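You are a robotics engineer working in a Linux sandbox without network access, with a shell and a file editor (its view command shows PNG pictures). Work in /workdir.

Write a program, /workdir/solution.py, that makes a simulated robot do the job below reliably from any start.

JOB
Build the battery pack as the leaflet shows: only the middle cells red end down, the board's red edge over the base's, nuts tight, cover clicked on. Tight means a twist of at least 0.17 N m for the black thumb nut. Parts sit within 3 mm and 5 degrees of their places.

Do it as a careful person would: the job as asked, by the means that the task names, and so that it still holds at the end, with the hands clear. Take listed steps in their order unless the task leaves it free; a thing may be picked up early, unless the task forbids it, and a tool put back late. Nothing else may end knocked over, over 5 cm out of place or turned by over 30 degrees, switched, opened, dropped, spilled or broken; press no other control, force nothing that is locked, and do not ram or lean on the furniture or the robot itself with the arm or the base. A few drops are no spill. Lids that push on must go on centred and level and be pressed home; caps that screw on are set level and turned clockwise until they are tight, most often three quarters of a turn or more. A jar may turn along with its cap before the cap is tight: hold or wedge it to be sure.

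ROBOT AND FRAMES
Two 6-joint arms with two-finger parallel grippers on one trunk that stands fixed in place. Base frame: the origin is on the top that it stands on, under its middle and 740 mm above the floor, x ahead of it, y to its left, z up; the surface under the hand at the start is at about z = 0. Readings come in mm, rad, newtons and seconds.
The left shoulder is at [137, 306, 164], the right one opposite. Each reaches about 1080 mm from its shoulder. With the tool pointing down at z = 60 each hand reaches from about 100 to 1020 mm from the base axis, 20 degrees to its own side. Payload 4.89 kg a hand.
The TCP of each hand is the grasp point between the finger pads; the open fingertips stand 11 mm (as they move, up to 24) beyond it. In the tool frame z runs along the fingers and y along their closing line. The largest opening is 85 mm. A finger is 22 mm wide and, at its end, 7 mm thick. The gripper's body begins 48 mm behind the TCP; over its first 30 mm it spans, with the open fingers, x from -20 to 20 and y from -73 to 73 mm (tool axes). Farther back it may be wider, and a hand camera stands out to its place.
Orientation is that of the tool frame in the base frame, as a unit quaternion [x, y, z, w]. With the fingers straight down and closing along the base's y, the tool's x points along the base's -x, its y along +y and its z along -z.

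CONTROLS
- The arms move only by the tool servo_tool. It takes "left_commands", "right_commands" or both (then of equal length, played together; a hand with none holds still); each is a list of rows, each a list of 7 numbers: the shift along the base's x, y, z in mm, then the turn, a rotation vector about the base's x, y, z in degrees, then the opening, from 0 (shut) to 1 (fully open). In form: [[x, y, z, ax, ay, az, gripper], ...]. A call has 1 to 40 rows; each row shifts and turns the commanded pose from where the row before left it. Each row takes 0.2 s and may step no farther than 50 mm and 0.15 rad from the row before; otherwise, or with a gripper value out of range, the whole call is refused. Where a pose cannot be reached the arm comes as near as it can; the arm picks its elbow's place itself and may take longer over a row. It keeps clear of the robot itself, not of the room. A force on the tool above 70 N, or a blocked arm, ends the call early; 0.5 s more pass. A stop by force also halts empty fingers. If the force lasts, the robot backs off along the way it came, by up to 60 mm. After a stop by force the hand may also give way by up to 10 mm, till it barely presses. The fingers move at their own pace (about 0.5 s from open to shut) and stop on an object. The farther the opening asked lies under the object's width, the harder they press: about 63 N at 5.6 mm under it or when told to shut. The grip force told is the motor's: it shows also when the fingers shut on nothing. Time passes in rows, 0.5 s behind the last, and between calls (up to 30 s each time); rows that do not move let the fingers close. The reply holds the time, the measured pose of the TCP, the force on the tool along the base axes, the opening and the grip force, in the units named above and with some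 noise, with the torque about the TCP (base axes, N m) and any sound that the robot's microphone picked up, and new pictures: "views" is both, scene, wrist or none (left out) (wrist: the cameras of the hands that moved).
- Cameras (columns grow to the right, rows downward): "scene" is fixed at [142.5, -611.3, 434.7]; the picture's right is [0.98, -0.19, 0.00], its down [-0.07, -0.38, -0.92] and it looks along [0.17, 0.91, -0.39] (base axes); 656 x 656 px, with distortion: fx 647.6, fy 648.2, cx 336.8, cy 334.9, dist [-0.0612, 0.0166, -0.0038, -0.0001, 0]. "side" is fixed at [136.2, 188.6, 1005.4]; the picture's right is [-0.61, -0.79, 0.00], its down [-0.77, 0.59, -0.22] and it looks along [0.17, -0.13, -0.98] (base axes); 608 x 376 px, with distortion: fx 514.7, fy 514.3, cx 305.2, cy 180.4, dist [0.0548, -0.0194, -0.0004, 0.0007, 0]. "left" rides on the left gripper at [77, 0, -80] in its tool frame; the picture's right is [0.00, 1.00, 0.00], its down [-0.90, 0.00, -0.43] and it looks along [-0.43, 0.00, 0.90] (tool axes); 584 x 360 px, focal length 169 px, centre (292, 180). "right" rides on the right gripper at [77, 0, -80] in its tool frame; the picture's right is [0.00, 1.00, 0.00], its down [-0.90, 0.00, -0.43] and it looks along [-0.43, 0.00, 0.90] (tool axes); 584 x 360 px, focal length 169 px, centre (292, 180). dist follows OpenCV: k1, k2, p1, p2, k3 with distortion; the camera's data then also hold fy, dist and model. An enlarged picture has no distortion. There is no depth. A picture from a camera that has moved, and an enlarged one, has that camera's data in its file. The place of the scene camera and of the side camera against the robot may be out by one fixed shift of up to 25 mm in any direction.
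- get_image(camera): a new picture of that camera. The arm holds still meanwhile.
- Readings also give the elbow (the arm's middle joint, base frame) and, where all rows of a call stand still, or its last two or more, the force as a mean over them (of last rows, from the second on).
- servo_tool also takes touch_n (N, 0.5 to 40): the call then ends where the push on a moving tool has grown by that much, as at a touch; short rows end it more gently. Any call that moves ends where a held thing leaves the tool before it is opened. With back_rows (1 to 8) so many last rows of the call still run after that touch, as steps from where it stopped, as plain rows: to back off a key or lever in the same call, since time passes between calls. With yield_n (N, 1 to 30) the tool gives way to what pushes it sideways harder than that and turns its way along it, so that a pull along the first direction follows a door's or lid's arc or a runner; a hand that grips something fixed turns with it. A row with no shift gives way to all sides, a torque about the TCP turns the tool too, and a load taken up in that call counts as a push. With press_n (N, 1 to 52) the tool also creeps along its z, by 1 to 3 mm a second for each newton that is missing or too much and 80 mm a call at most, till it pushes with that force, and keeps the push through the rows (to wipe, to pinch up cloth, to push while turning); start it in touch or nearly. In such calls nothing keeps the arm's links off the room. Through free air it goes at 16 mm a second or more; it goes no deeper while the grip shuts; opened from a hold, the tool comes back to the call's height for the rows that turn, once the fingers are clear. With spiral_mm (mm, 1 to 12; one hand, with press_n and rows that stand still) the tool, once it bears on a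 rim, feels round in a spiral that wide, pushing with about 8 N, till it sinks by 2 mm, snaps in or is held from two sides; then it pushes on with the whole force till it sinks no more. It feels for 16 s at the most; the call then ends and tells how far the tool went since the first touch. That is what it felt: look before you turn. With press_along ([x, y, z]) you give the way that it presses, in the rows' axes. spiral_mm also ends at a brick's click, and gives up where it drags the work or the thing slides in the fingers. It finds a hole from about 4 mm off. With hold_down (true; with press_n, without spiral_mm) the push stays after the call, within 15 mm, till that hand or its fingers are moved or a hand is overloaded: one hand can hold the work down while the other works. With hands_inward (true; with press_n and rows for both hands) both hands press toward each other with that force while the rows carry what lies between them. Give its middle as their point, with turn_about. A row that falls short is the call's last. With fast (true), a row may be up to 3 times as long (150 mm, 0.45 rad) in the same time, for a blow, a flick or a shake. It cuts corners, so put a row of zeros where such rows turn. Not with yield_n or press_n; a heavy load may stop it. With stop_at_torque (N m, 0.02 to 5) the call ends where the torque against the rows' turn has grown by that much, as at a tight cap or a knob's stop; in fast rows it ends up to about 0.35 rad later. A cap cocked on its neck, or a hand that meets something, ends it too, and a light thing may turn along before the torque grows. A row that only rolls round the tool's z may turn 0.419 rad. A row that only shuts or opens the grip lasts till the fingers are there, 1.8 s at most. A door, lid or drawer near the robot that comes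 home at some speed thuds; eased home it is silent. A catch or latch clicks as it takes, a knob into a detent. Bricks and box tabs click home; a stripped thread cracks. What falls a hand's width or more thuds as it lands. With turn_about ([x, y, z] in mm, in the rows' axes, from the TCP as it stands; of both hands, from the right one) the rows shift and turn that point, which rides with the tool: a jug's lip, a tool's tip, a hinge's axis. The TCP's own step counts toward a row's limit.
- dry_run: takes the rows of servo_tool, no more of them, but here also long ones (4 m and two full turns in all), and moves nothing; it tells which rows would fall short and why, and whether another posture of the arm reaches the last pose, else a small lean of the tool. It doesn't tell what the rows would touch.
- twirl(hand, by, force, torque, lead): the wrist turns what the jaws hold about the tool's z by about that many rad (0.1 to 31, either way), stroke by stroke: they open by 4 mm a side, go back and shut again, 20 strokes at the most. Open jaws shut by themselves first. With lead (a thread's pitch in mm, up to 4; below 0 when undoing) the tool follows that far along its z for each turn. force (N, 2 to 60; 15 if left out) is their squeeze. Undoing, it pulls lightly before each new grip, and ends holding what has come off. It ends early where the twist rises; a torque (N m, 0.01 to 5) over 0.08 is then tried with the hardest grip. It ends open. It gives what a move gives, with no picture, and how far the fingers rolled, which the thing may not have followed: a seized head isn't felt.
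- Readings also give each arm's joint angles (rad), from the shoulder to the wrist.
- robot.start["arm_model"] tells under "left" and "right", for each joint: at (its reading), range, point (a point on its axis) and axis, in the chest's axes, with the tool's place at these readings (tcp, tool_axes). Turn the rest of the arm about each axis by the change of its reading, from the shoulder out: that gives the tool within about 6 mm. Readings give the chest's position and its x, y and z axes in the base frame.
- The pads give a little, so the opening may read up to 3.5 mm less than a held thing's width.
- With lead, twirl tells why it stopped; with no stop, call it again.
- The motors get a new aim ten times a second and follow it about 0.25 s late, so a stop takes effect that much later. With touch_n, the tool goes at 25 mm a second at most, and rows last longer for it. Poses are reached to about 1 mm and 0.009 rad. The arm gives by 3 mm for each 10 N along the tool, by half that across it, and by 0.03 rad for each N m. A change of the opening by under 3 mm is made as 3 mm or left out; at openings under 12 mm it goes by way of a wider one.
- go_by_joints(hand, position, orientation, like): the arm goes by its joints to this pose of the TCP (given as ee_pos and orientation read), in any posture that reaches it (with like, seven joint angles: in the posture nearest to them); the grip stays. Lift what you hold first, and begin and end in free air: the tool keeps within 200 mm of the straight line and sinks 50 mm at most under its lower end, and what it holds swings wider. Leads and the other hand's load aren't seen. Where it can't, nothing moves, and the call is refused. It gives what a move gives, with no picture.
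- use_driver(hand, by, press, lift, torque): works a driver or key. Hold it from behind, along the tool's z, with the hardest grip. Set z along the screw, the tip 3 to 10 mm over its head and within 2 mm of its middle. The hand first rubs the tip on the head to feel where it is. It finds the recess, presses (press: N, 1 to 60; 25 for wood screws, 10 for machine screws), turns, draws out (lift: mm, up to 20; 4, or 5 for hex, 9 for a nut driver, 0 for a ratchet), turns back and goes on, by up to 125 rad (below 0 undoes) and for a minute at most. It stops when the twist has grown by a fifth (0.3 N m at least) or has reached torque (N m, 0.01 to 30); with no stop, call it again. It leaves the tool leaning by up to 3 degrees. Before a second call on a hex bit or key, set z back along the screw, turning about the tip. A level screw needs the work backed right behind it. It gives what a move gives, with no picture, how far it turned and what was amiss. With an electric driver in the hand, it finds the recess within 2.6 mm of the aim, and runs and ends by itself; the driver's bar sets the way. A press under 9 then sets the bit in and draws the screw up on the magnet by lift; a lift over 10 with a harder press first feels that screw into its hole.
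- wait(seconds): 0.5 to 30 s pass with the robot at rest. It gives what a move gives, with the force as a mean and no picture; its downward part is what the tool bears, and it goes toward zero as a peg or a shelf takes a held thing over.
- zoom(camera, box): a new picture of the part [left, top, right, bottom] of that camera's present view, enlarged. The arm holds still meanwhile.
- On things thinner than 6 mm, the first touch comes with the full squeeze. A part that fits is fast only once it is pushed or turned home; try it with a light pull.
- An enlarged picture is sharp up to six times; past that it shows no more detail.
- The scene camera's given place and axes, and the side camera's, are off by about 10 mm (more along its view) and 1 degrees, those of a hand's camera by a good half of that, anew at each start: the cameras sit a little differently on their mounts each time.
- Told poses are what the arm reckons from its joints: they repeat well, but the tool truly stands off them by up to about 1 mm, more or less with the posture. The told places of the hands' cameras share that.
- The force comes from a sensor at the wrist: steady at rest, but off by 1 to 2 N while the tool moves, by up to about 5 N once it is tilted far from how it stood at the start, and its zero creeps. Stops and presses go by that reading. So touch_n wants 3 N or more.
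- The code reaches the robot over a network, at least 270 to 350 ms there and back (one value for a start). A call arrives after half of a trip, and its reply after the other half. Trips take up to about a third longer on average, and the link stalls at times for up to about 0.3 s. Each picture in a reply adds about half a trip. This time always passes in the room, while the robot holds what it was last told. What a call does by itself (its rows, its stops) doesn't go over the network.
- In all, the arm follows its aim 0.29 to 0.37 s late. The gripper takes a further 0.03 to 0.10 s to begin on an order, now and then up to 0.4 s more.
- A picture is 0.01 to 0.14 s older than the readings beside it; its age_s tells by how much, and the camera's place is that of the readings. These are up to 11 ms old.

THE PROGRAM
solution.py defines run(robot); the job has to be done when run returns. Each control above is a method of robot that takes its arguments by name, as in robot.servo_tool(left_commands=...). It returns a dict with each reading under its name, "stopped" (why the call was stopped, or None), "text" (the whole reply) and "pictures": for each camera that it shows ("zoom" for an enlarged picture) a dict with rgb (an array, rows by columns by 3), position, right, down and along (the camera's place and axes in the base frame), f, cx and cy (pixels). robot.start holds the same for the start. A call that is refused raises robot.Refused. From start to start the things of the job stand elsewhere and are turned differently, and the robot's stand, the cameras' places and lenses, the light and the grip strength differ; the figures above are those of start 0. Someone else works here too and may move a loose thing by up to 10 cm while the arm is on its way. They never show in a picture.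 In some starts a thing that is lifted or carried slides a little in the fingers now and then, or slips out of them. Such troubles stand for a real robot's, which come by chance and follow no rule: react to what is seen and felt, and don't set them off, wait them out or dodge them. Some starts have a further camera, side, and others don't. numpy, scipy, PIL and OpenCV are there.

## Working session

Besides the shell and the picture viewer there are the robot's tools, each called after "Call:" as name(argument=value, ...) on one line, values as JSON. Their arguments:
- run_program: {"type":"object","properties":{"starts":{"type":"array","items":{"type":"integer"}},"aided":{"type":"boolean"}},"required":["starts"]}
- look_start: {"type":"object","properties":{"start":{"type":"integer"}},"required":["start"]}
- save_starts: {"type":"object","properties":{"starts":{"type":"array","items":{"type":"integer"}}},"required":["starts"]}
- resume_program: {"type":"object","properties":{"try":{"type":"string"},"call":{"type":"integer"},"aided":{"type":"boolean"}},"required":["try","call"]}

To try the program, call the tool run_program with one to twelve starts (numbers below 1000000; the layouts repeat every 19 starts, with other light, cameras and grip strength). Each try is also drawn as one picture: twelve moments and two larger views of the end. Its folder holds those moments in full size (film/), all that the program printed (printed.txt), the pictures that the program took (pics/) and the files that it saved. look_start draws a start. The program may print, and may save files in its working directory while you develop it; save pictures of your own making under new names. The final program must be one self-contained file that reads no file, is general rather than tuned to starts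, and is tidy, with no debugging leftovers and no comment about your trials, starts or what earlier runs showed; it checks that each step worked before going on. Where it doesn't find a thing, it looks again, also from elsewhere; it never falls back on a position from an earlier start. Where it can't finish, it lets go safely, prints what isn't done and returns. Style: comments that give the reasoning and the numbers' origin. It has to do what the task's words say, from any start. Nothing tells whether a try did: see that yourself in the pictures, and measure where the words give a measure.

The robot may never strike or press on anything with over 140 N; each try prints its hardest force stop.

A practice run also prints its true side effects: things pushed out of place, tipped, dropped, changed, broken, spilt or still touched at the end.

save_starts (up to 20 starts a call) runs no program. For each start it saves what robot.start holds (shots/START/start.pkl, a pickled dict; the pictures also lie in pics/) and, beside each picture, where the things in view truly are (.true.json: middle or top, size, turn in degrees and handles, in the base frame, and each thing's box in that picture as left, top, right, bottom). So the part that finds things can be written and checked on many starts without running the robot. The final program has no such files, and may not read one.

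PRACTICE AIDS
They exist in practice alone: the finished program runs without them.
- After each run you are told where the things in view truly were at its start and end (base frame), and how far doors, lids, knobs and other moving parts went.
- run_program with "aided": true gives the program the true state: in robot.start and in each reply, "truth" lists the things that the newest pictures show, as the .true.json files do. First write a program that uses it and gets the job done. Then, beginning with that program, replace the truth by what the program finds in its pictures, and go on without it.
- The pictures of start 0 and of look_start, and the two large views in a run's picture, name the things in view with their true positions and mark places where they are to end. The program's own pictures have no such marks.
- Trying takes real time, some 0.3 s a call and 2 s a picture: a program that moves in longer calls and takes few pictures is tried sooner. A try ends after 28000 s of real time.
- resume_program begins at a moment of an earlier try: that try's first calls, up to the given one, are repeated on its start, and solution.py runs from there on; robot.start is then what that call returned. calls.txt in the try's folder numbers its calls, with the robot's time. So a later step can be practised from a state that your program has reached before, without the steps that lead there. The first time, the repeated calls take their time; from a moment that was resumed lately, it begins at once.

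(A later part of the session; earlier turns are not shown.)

View /workdir/ov_scene.png

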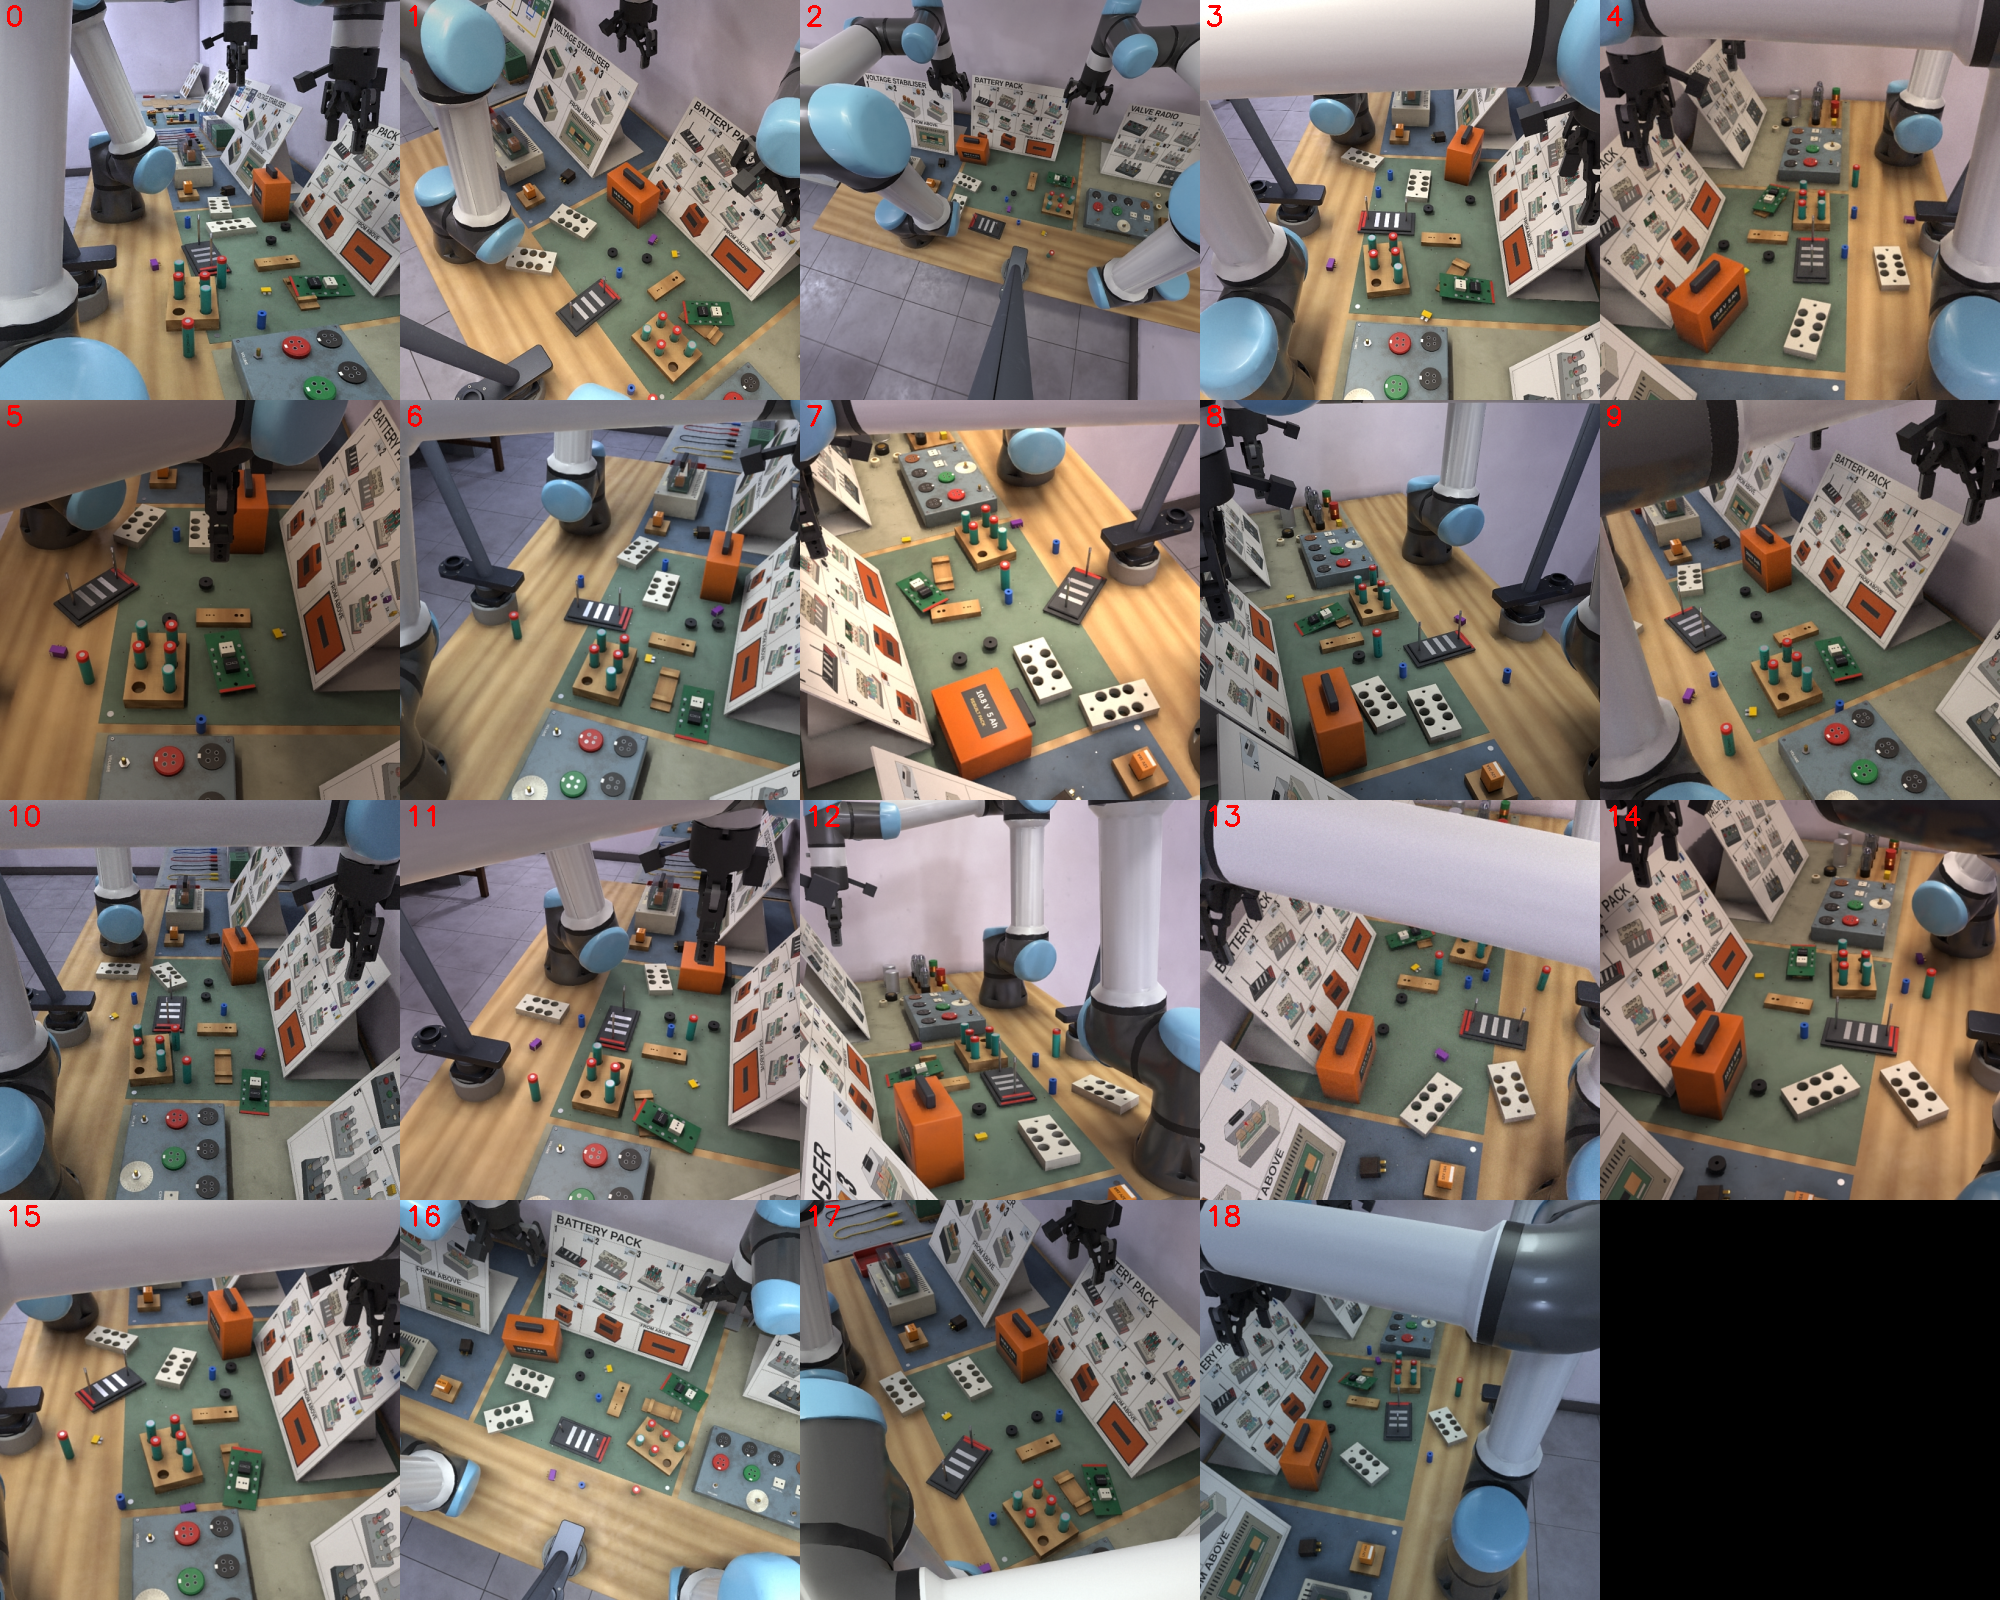

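View /workdir/ov_side.png

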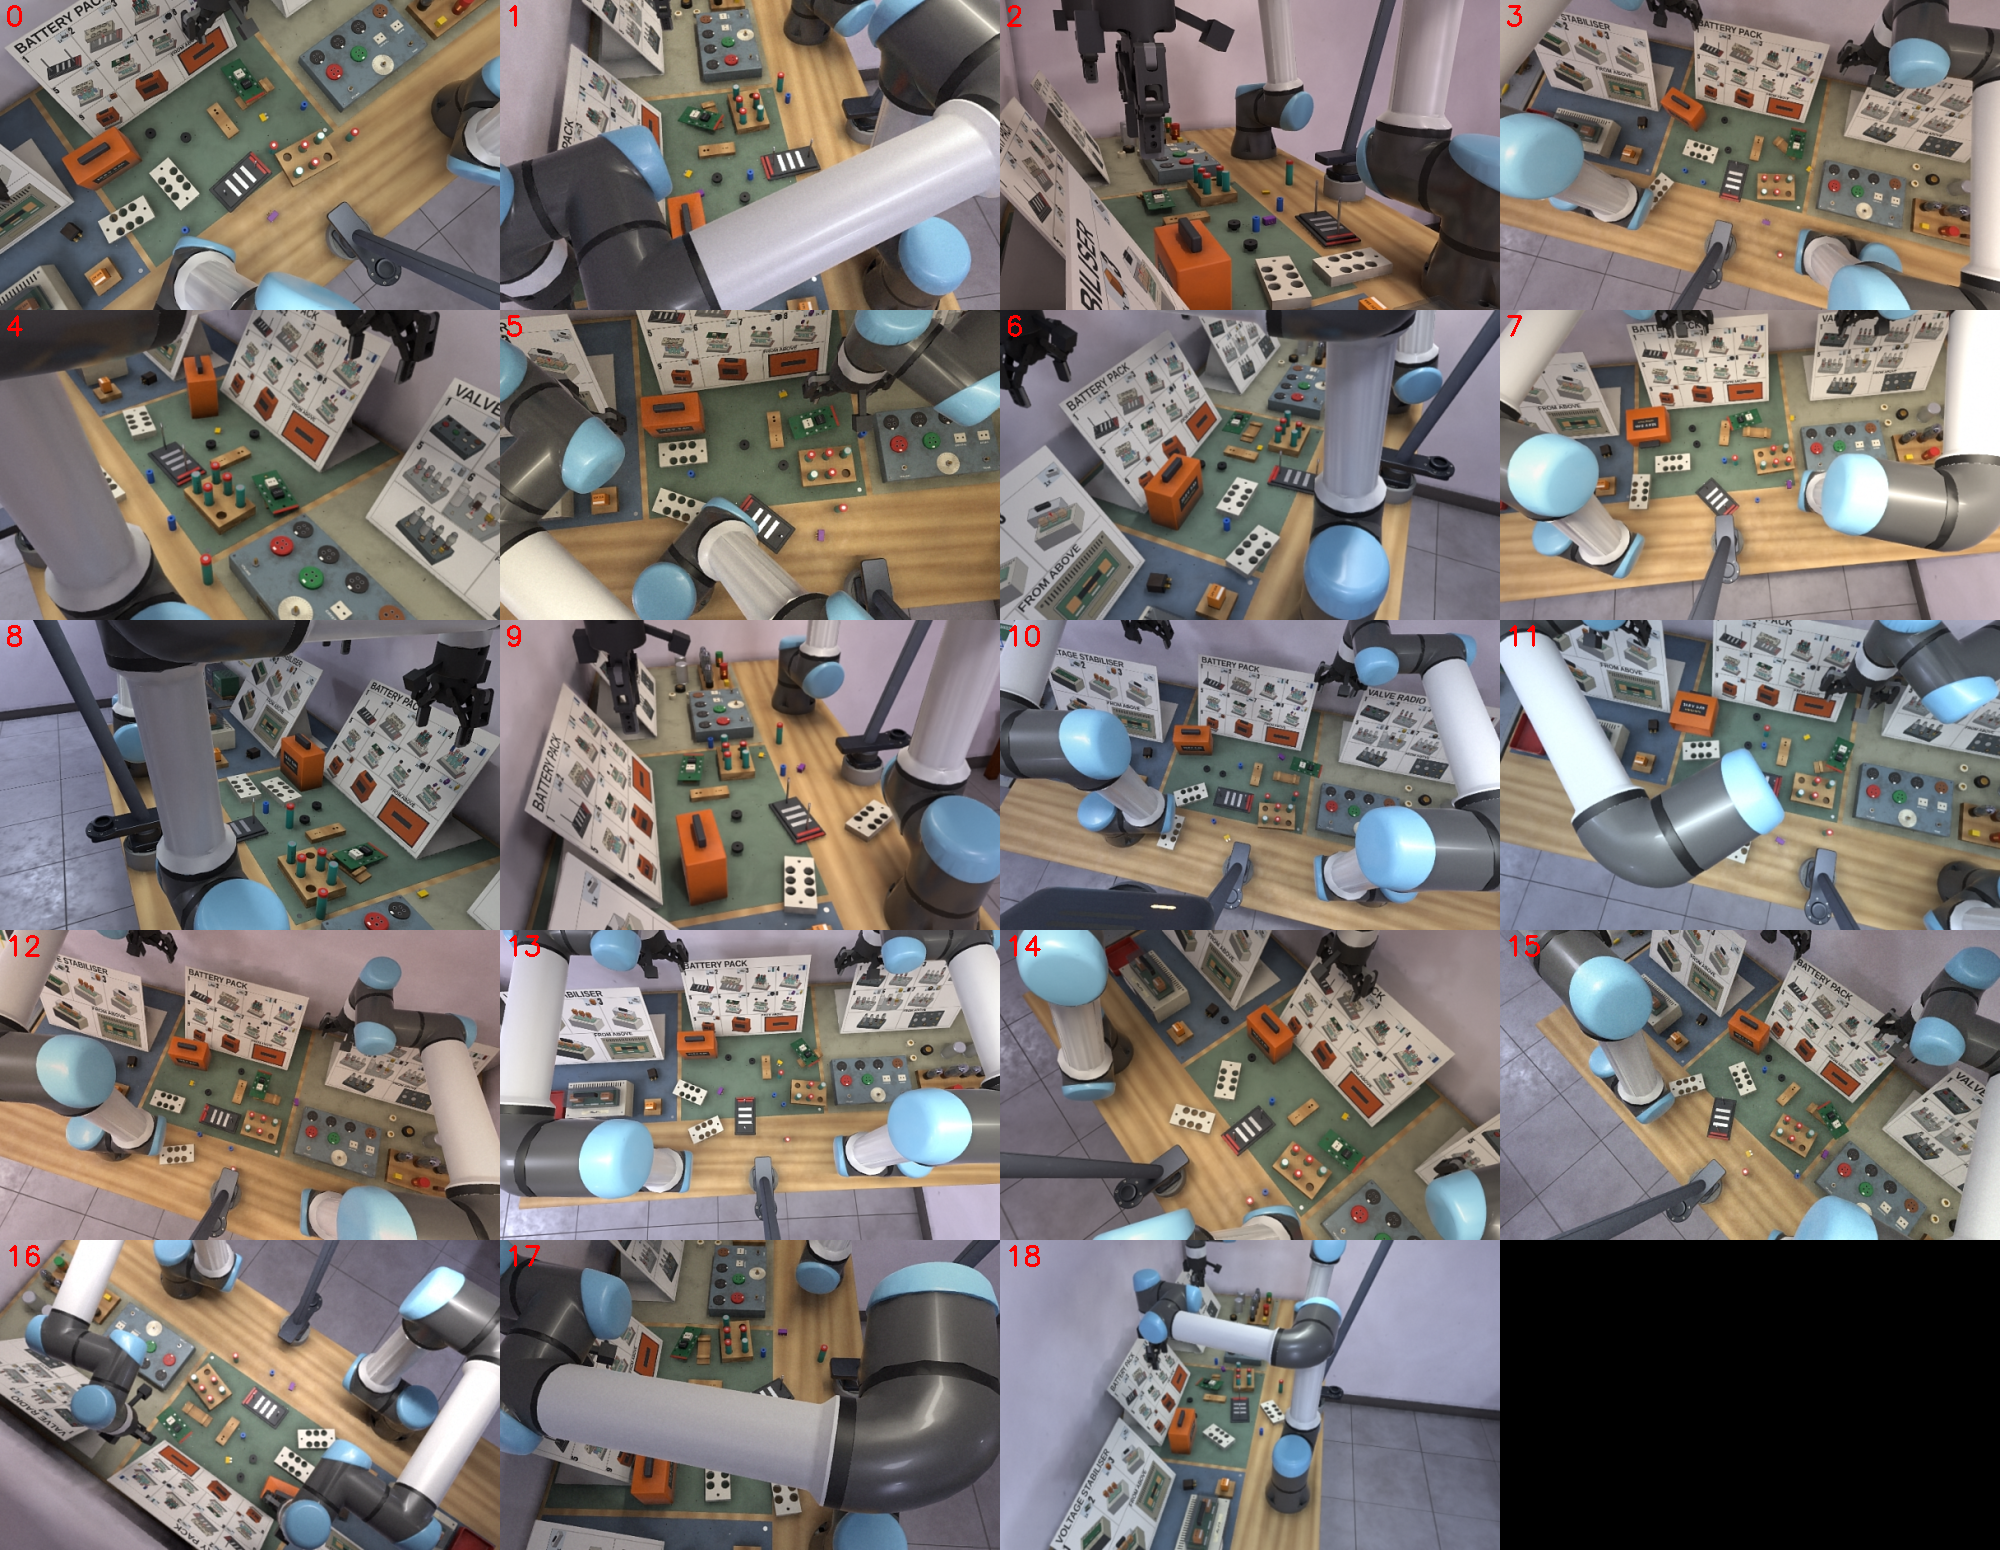

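```bash
cd /workdir; cat > solution.py <<'E'
import numpy as np, cv2
from scipy.spatial.transform import Rotation as Rot
def run(robot):
    st={'r':robot.start}
    def go(hand,p,R,g=1.0):
        r=st['r']; p0=np.array(r[hand+'_ee_pos']); R0=Rot.from_quat(r[hand+'_orientation'])
        d=np.array(p)-p0; rv=(R*R0.inv()).as_rotvec()
        n=int(max(1,np.ceil(np.linalg.norm(d)/45),np.ceil(np.linalg.norm(rv)/0.14)))
        rows=[list(d/n)+list(np.degrees(rv/n))+[g]]*n
        st['r']=robot.servo_tool(**{hand+'_commands':rows},views='none')
        print(st['r']['text'])
    D=Rot.from_quat([0,1,0,0])
    go('right',[480,50,260],Rot.from_euler('y',-25,degrees=True)*D)
    r=robot.get_image(camera='right'); print(r['text'])
    go('right',[450,50,300],Rot.from_euler('y',-10,degrees=True)*D)
    r=robot.get_image(camera='right')
    go('right',[400,50,200],Rot.from_euler('z',0,degrees=True)*Rot.from_euler('y',-45,degrees=True)*D)
    r=robot.get_image(camera='right')
    for box in ([200,0,390,120],[200,100,390,220],[100,0,484,240]):
        r=robot.zoom(camera='right',box=box); print(r['text'],r['pictures']['zoom']['rgb'].shape)
    go('right',[300,-150,300],D)
    for box in ([0,0,250,150],[0,0,125,75]):
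        r=robot.zoom(camera='side',box=box); print(r['text'],r['pictures']['zoom']['rgb'].shape)
    r=robot.zoom(camera='scene',box=[470,180,656,500])
E
```

```text
(no output)
```

Call:
run_program(starts=[0])

```text
start 0: the program ran to its end; ended at 12 s after 13 calls; force stops 0; side effects: none; picture: runs/003_start0/film.png
truly, at the start (base frame, mm): battery pack base middle [252.0, 118.0, 44.0], turned -84.0 degrees; cell holder middle [342.0, 246.0, 9.0], turned -176.0 degrees; cell holder middle [341.0, 380.0, 9.0], turned 83.0 degrees; teal cell middle [178.0, -38.0, 38.0], turned 82.0 degrees; teal cell middle [184.0, 3.0, 38.0], turned 152.0 degrees; teal cell middle [177.0, -157.0, 32.0], turned -12.0 degrees; teal cell middle [266.0, 12.0, 32.0], turned -156.0 degrees; teal cell middle [217.0, -86.0, 38.0], turned 2.0 degrees; teal cell middle [223.0, -45.0, 38.0], turned 72.0 degrees; blue spacer middle [238.0, 287.0, 15.0], turned 85.0 degrees; blue spacer middle [306.0, -117.0, 15.0], turned 15.0 degrees; green contact board middle [452.0, -39.0, 16.0], turned 176.0 degrees; black thumb nut middle [418.0, 160.0, 8.0], turned 79.0 degrees; black thumb nut middle [478.0, 221.0, 8.0], turned -55.0 degrees; yellow blade fuse middle [346.0, -25.0, 3.0], turned -99.0 degrees; purple balance module middle [145.0, 109.0, 7.0], turned 10.0 degrees
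truly, at the end (base frame, mm): battery pack base middle [252.0, 118.0, 44.0], turned -84.0 degrees; cell holder middle [342.0, 246.0, 9.0], turned -176.0 degrees; cell holder middle [341.0, 380.0, 9.0], turned 83.0 degrees; teal cell middle [178.0, -38.0, 38.0], turned 82.0 degrees; teal cell middle [184.0, 3.0, 38.0], turned 152.0 degrees; teal cell middle [177.0, -157.0, 32.0], turned -12.0 degrees; teal cell middle [266.0, 12.0, 32.0], turned -156.0 degrees; teal cell middle [217.0, -86.0, 38.0], turned 2.0 degrees; teal cell middle [223.0, -45.0, 38.0], turned 72.0 degrees; blue spacer middle [238.0, 287.0, 15.0], turned 85.0 degrees; blue spacer middle [306.0, -117.0, 15.0], turned 15.0 degrees; green contact board middle [452.0, -39.0, 16.0], turned 176.0 degrees; black thumb nut middle [418.0, 160.0, 8.0], turned 79.0 degrees; black thumb nut middle [478.0, 221.0, 8.0], turned -55.0 degrees; yellow blade fuse middle [346.0, -25.0, 3.0], turned -99.0 degrees; purple balance module middle [145.0, 109.0, 7.0], turned 10.0 degrees
0.1, 0.3, -0.4]
left_moment: [-0.04, 0.02, 0.0]
left_grip_width: 85.2
left_grasp_force: 0.1
left_joint angles: [-0.593, -0.372, 0.0, 1.888, 1.515, 1.571, -0.593]
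left_elbow: [-64.0, 327.9, 559.8]
right_ee_pos: [449.3, 49.9, 299.1]
right_orientation: [0.001, 0.996, 0.002, 0.088]
right_wrist_force: [0.3, 0.2, -0.9]
right_moment: [0.0, 0.04, 0.0]
right_grip_width: 85.2
right_grasp_force: 0.0
right_joint angles: [0.702, 0.192, 0.0, 1.527, 1.857, 1.681, 0.695]
right_elbow: [116.9, -362.1, 580.9]
right joints allow a turn about the tool's z of: [2.269, -3.665]
chest position: [0.1, -0.0, 164.0]
chest axes: [[1.0, 0.0, 0.0], [0.0, 1.0, 0.0], [0.0, 0.0, 1.0]]
time_s: 6.3
left_ee_pos: [414.0, 497.4, 339.5]
left_orientation: [0.0, 1.0, 0.0, 0.0]
left_wrist_force: [0.1, -0.1, 0.1]
left_moment: [0.02, 0.01, 0.0]
left_grip_width: 85.2
left_grasp_force: 0.1
left_joint angles: [-0.593, -0.372, 0.0, 1.888, 1.515, 1.571, -0.593]
left_elbow: [-64.0, 327.9, 559.8]
right_ee_pos: [399.8, 50.0, 200.7]
right_orientation: [-0.001, 0.924, 0.001, 0.383]
right_wrist_force: [-0.6, -0.3, -0.9]
right_moment: [0.05, -0.2, 0.07]
right_grip_width: 85.2
right_grasp_force: 0.0
right_joint angles: [0.953, 0.23, 0.0, 2.053, 2.81, 2.183, 0.78]
right_elbow: [109.9, -337.1, 578.1]
right joints allow a turn about the tool's z of: [2.269, -3.84]
chest position: [0.1, -0.0, 164.0]
chest axes: [[1.0, 0.0, 0.0], [0.0, 1.0, 0.0], [0.0, 0.0, 1.0]]
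3.00 times; it has an f, cx and cy of its own (360, 584, 3)
3.00 times; it has an f, cx and cy of its own (360, 584, 3)
1.50 times; it has an f, cx and cy of its own (360, 584, 3)
time_s: 10.7
left_ee_pos: [414.0, 497.4, 339.5]
left_orientation: [0.0, 1.0, 0.0, 0.0]
left_wrist_force: [0.0, -0.1, -0.3]
left_moment: [0.02, -0.01, 0.0]
left_grip_width: 85.2
left_grasp_force: 0.2
left_joint angles: [-0.593, -0.372, 0.0, 1.888, 1.515, 1.571, -0.593]
left_elbow: [-64.0, 327.9, 559.8]
right_ee_pos: [300.4, -149.4, 299.8]
right_orientation: [0.001, 1.0, 0.0, 0.002]
right_wrist_force: [-0.1, 0.1, -0.4]
right_moment: [0.01, 0.0, 0.01]
right_grip_width: 85.2
right_grasp_force: 0.0
right_joint angles: [0.466, -0.377, 0.0, 1.993, 1.621, 1.573, 0.468]
right_elbow: [-83.0, -483.9, 559.1]
right joints allow a turn about the tool's z of: [2.443, -3.491]
chest position: [0.1, -0.0, 164.0]
chest axes: [[1.0, -0.0001, 0.0], [0.0001, 1.0, 0.0], [0.0, 0.0, 1.0]]
2.47 times; it has an f, cx and cy of its own (378, 608, 3)
4.98 times; it has an f, cx and cy of its own (378, 608, 3)
```

```bash
cd /workdir; ls runs/003_start0 runs/003_start0/pics; cat runs/003_start0/calls.txt; python3 -c "
import cv2,numpy as np,glob
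fs=sorted(glob.glob('runs/003_start0/pics/*.png'));print(fs)
ims=[cv2.imread(f) for f in fs if 'zoom' in f or 'right' in f]
ims=[cv2.resize(i,(584,360)) for i in ims]
while len(ims)%3: ims.append(ims[0]*0)
cv2.imwrite('t.png',np.vstack([np.hstack(ims[i:i+3]) for i in range(0,len(ims),3)]))"
```

```text
runs/003_start0:
calls.txt
film
film.png
pics
printed.txt
solution.py

runs/003_start0/pics:
000_left.json
000_left.png
000_right.json
000_right.png
000_scene.json
000_scene.png
000_side.json
000_side.png
002_right.json
002_right.png
004_right.json
004_right.png
007_right.json
007_right.png
008_zoom.json
008_zoom.png
009_zoom.json
009_zoom.png
010_zoom.json
010_zoom.png
012_zoom.json
012_zoom.png
013_zoom.json
013_zoom.png
015_zoom.json
015_zoom.png
1 1.7 s servo_tool
2 2.1 s get_image
3 3.8 s servo_tool
4 4.1 s get_image
5 6.3 s servo_tool
6 6.8 s get_image
7 7.3 s zoom
8 7.8 s zoom
9 8.3 s zoom
10 10.7 s servo_tool
11 11.1 s zoom
12 11.6 s zoom
13 12.1 s zoom
['runs/003_start0/pics/000_left.png', 'runs/003_start0/pics/000_right.png', 'runs/003_start0/pics/000_scene.png', 'runs/003_start0/pics/000_side.png', 'runs/003_start0/pics/002_right.png', 'runs/003_start0/pics/004_right.png', 'runs/003_start0/pics/007_right.png', 'runs/003_start0/pics/008_zoom.png', 'runs/003_start0/pics/009_zoom.png', 'runs/003_start0/pics/010_zoom.png', 'runs/003_start0/pics/012_zoom.png', 'runs/003_start0/pics/013_zoom.png', 'runs/003_start0/pics/015_zoom.png']
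```

View /workdir/t.png

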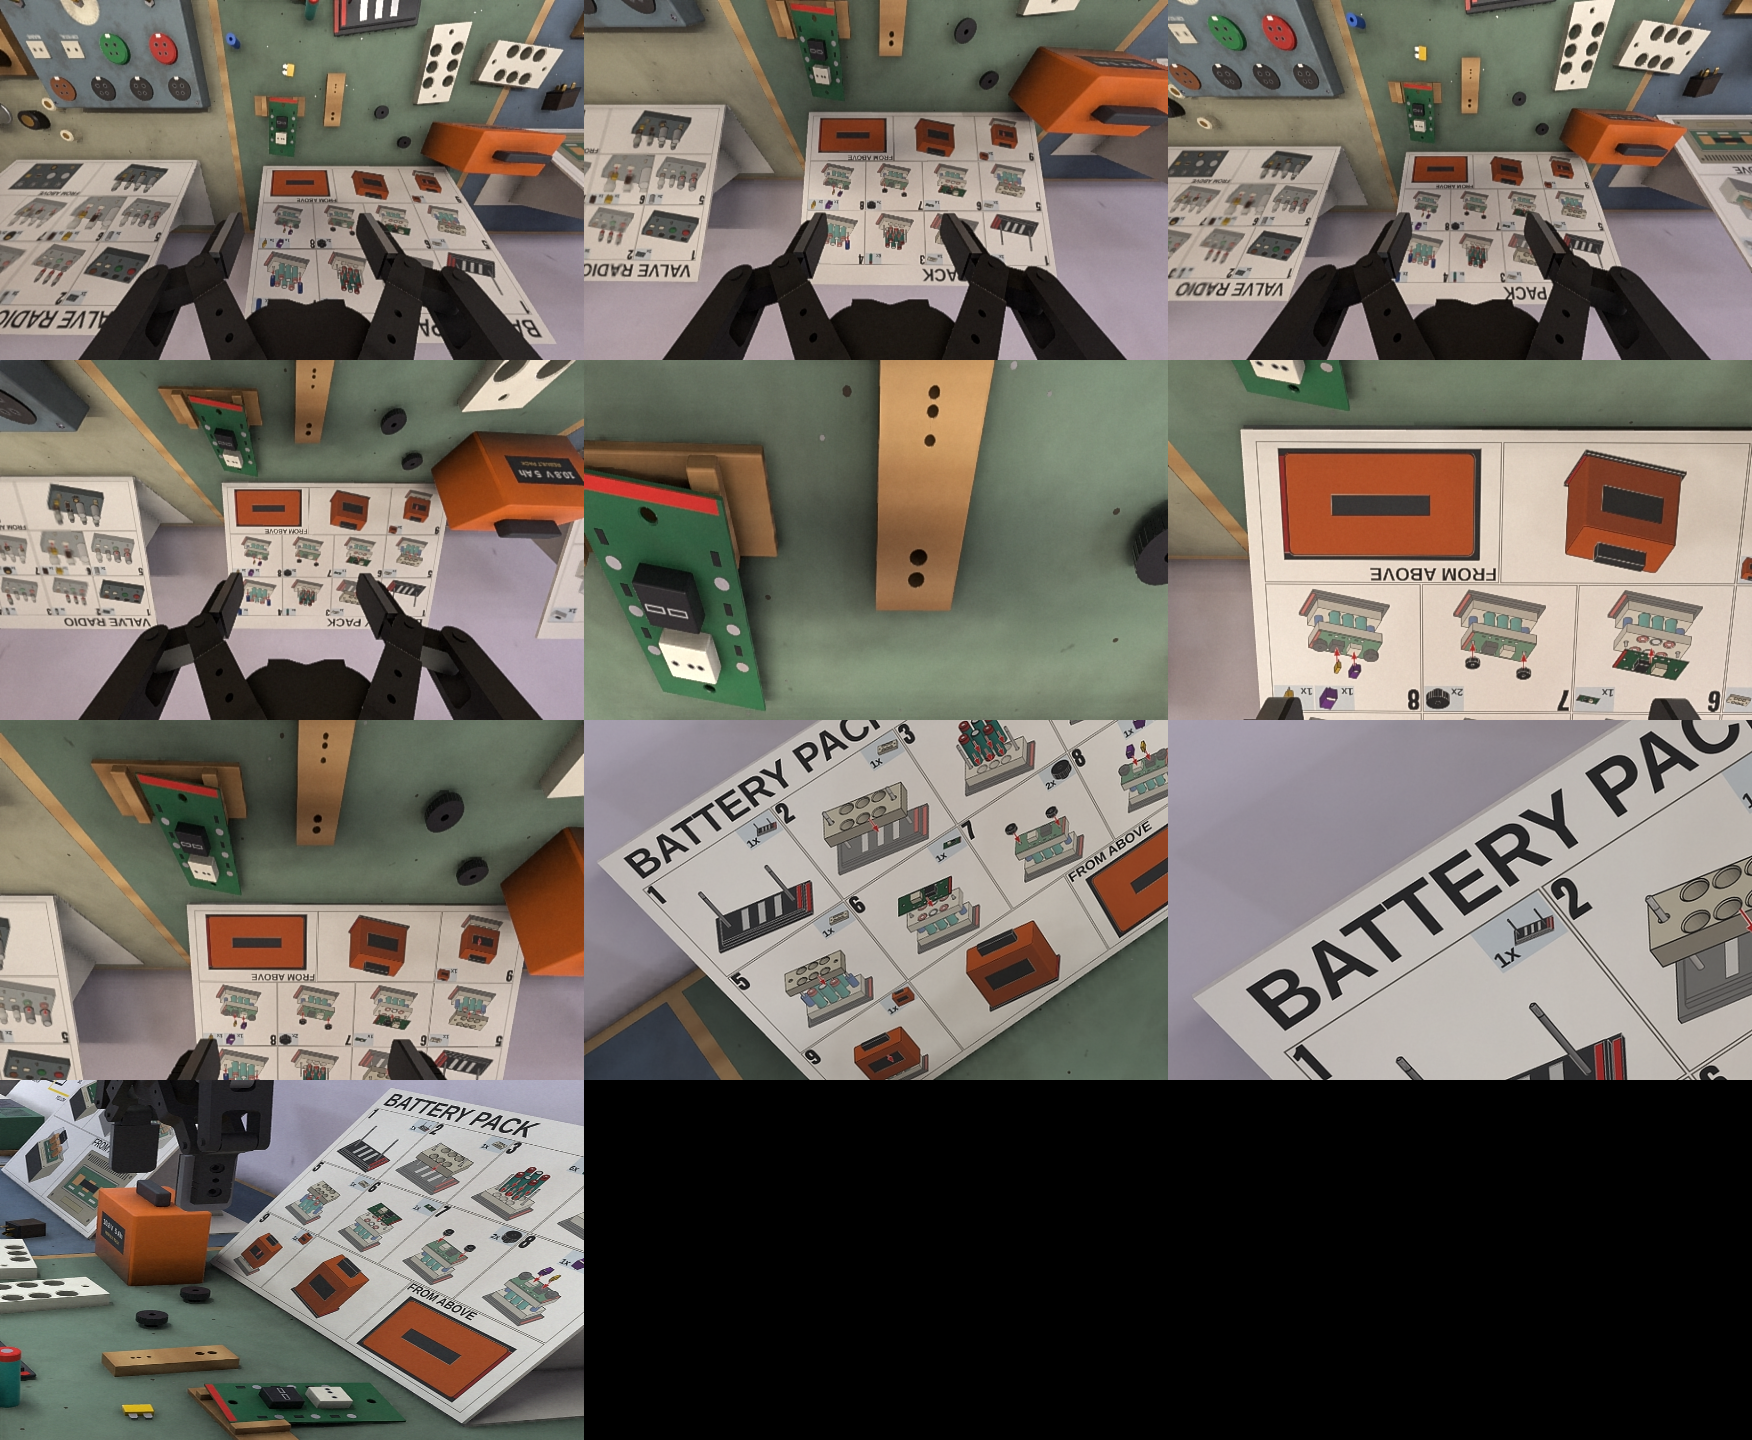

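```bash
cd /workdir; cat > solution.py <<'E'
import numpy as np, cv2, pickle
from scipy.spatial.transform import Rotation as Rot
def run(robot):
    st={'r':robot.start}
    def go(hand,p,R,g=1.0):
        r=st['r']; p0=np.array(r[hand+'_ee_pos']); R0=Rot.from_quat(r[hand+'_orientation'])
        d=np.array(p)-p0; rv=(R*R0.inv()).as_rotvec()
        n=int(max(1,np.ceil(np.linalg.norm(d)/45),np.ceil(np.linalg.norm(rv)/0.14)))
        rows=[list(d/n)+list(np.degrees(rv/n))+[g]]*n
        st['r']=robot.servo_tool(**{hand+'_commands':rows},views='none')
        print(st['r'][hand+'_ee_pos'],st['r']['stopped'])
    def zoom(hand,P,k):
        c=robot.get_image(camera=hand)['pictures'][hand]
        for p in P:
            d=np.array(p)-c['position']; z=d@c['along']; u=c['cx']+c['f']*d@c['right']/z; v=c['cy']+c['f']*d@c['down']/z
            w=584/k/2;h=360/k/2
            u=np.clip(u,w,584-w);v=np.clip(v,h,360-h)
            r=robot.zoom(camera=hand,box=[int(u-w),int(v-h),int(u+w),int(v+h)])
    D=Rot.from_quat([0,1,0,0])
    go('right',[480,60,290],Rot.from_euler('y',-65,degrees=True)*D)
    robot.get_image(camera='right')
    for v in (45,95,145):
        for u in (190,270,350):
            robot.zoom(camera='right',box=[u,v,u+97,v+60])
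    go('right',[400,0,250],D)
    go('right',[340,118,130],D)
    zoom('right',[[252,118,20],[252,70,40],[252,170,40]],2.5)
    zoom('right',[[342,246,10],[418,160,8],[346,-25,3]],4)
    go('right',[230,109,130],D)
    go('right',[180,109,70],D)
    zoom('right',[[145,109,7]],5)
    go('right',[180,109,130],D)
    go('right',[250,-40,130],D)
    zoom('right',[[200,-40,40]],2)
    go('right',[390,-25,130],D)
    go('right',[390,-25,60],D)
    zoom('right',[[346,-25,3],[306,-117,15]],5)
    go('right',[500,-39,90],D)
    zoom('right',[[452,-39,20]],2)
    zoom('right',[[452,-39,20]],5)
    go('right',[470,160,70],D)
    zoom('right',[[418,160,8]],5)
E
```

```text
(no output)
```

Call:
run_program(starts=[0])

```text
start 0: the program ran to its end; ended at 38 s after 42 calls; force stops 0; side effects: none; picture: runs/004_start0/film.png
truly, at the start (base frame, mm): battery pack base middle [252.0, 118.0, 44.0], turned -84.0 degrees; cell holder middle [342.0, 246.0, 9.0], turned -176.0 degrees; cell holder middle [341.0, 380.0, 9.0], turned 83.0 degrees; teal cell middle [178.0, -38.0, 38.0], turned 82.0 degrees; teal cell middle [184.0, 3.0, 38.0], turned 152.0 degrees; teal cell middle [177.0, -157.0, 32.0], turned -12.0 degrees; teal cell middle [266.0, 12.0, 32.0], turned -156.0 degrees; teal cell middle [217.0, -86.0, 38.0], turned 2.0 degrees; teal cell middle [223.0, -45.0, 38.0], turned 72.0 degrees; blue spacer middle [238.0, 287.0, 15.0], turned 85.0 degrees; blue spacer middle [306.0, -117.0, 15.0], turned 15.0 degrees; green contact board middle [452.0, -39.0, 16.0], turned 176.0 degrees; black thumb nut middle [418.0, 160.0, 8.0], turned 79.0 degrees; black thumb nut middle [478.0, 221.0, 8.0], turned -55.0 degrees; yellow blade fuse middle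 [346.0, -25.0, 3.0], turned -99.0 degrees; purple balance module middle [145.0, 109.0, 7.0], turned 10.0 degrees
truly, at the end (base frame, mm): battery pack base middle [252.0, 118.0, 44.0], turned -84.0 degrees; cell holder middle [342.0, 246.0, 9.0], turned -176.0 degrees; cell holder middle [341.0, 380.0, 9.0], turned 83.0 degrees; teal cell middle [178.0, -38.0, 38.0], turned 82.0 degrees; teal cell middle [184.0, 3.0, 38.0], turned 152.0 degrees; teal cell middle [177.0, -157.0, 32.0], turned -12.0 degrees; teal cell middle [266.0, 12.0, 32.0], turned -156.0 degrees; teal cell middle [217.0, -86.0, 38.0], turned 2.0 degrees; teal cell middle [223.0, -45.0, 38.0], turned 72.0 degrees; blue spacer middle [238.0, 287.0, 15.0], turned 85.0 degrees; blue spacer middle [306.0, -117.0, 15.0], turned 15.0 degrees; green contact board middle [452.0, -39.0, 16.0], turned 176.0 degrees; black thumb nut middle [418.0, 160.0, 8.0], turned 79.0 degrees; black thumb nut middle [478.0, 221.0, 8.0], turned -55.0 degrees; yellow blade fuse middle [346.0, -25.0, 3.0], turned -99.0 degrees; purple balance module middle [145.0, 109.0, 7.0], turned 10.0 degrees
[480.0, 60.5, 289.8] None
[400.2, -0.2, 250.4] None
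[340.3, 118.0, 129.7] None
[229.4, 108.8, 130.0] None
[180.3, 109.1, 70.6] None
[180.2, 109.0, 129.2] None
[249.4, -38.9, 130.1] None
[390.2, -25.6, 130.2] None
[389.9, -24.8, 60.3] None
[499.7, -38.4, 89.6] None
[470.2, 159.8, 70.1] None
```

```bash
cd /workdir; cat > mos.py <<'E'
import cv2,numpy as np,glob,sys
def mos(fs,out='t.png',n=3,sz=(584,360),rot=False):
    ims=[]
    for f in fs:
        i=cv2.imread(f) if isinstance(f,str) else f
        if rot: i=cv2.rotate(i,cv2.ROTATE_180)
        i=cv2.resize(i,sz,interpolation=cv2.INTER_AREA)
        if isinstance(f,str): cv2.putText(i,f.split('/')[-1][:-4],(3,14),0,0.45,(255,255,0),1)
        ims.append(i)
    while len(ims)%n: ims.append(ims[0]*0)
    cv2.imwrite(out,np.vstack([np.hstack(ims[i:i+n]) for i in range(0,len(ims),n)]))
if __name__=='__main__': mos(sys.argv[1:])
E
python3 -c "
from mos import *
fs=sorted(glob.glob('runs/004_start0/pics/*zoom.png'));print(len(fs))
mos(fs[:9][::-1],rot=True); mos(fs[9:],'t2.png')"
```

```text
22
```

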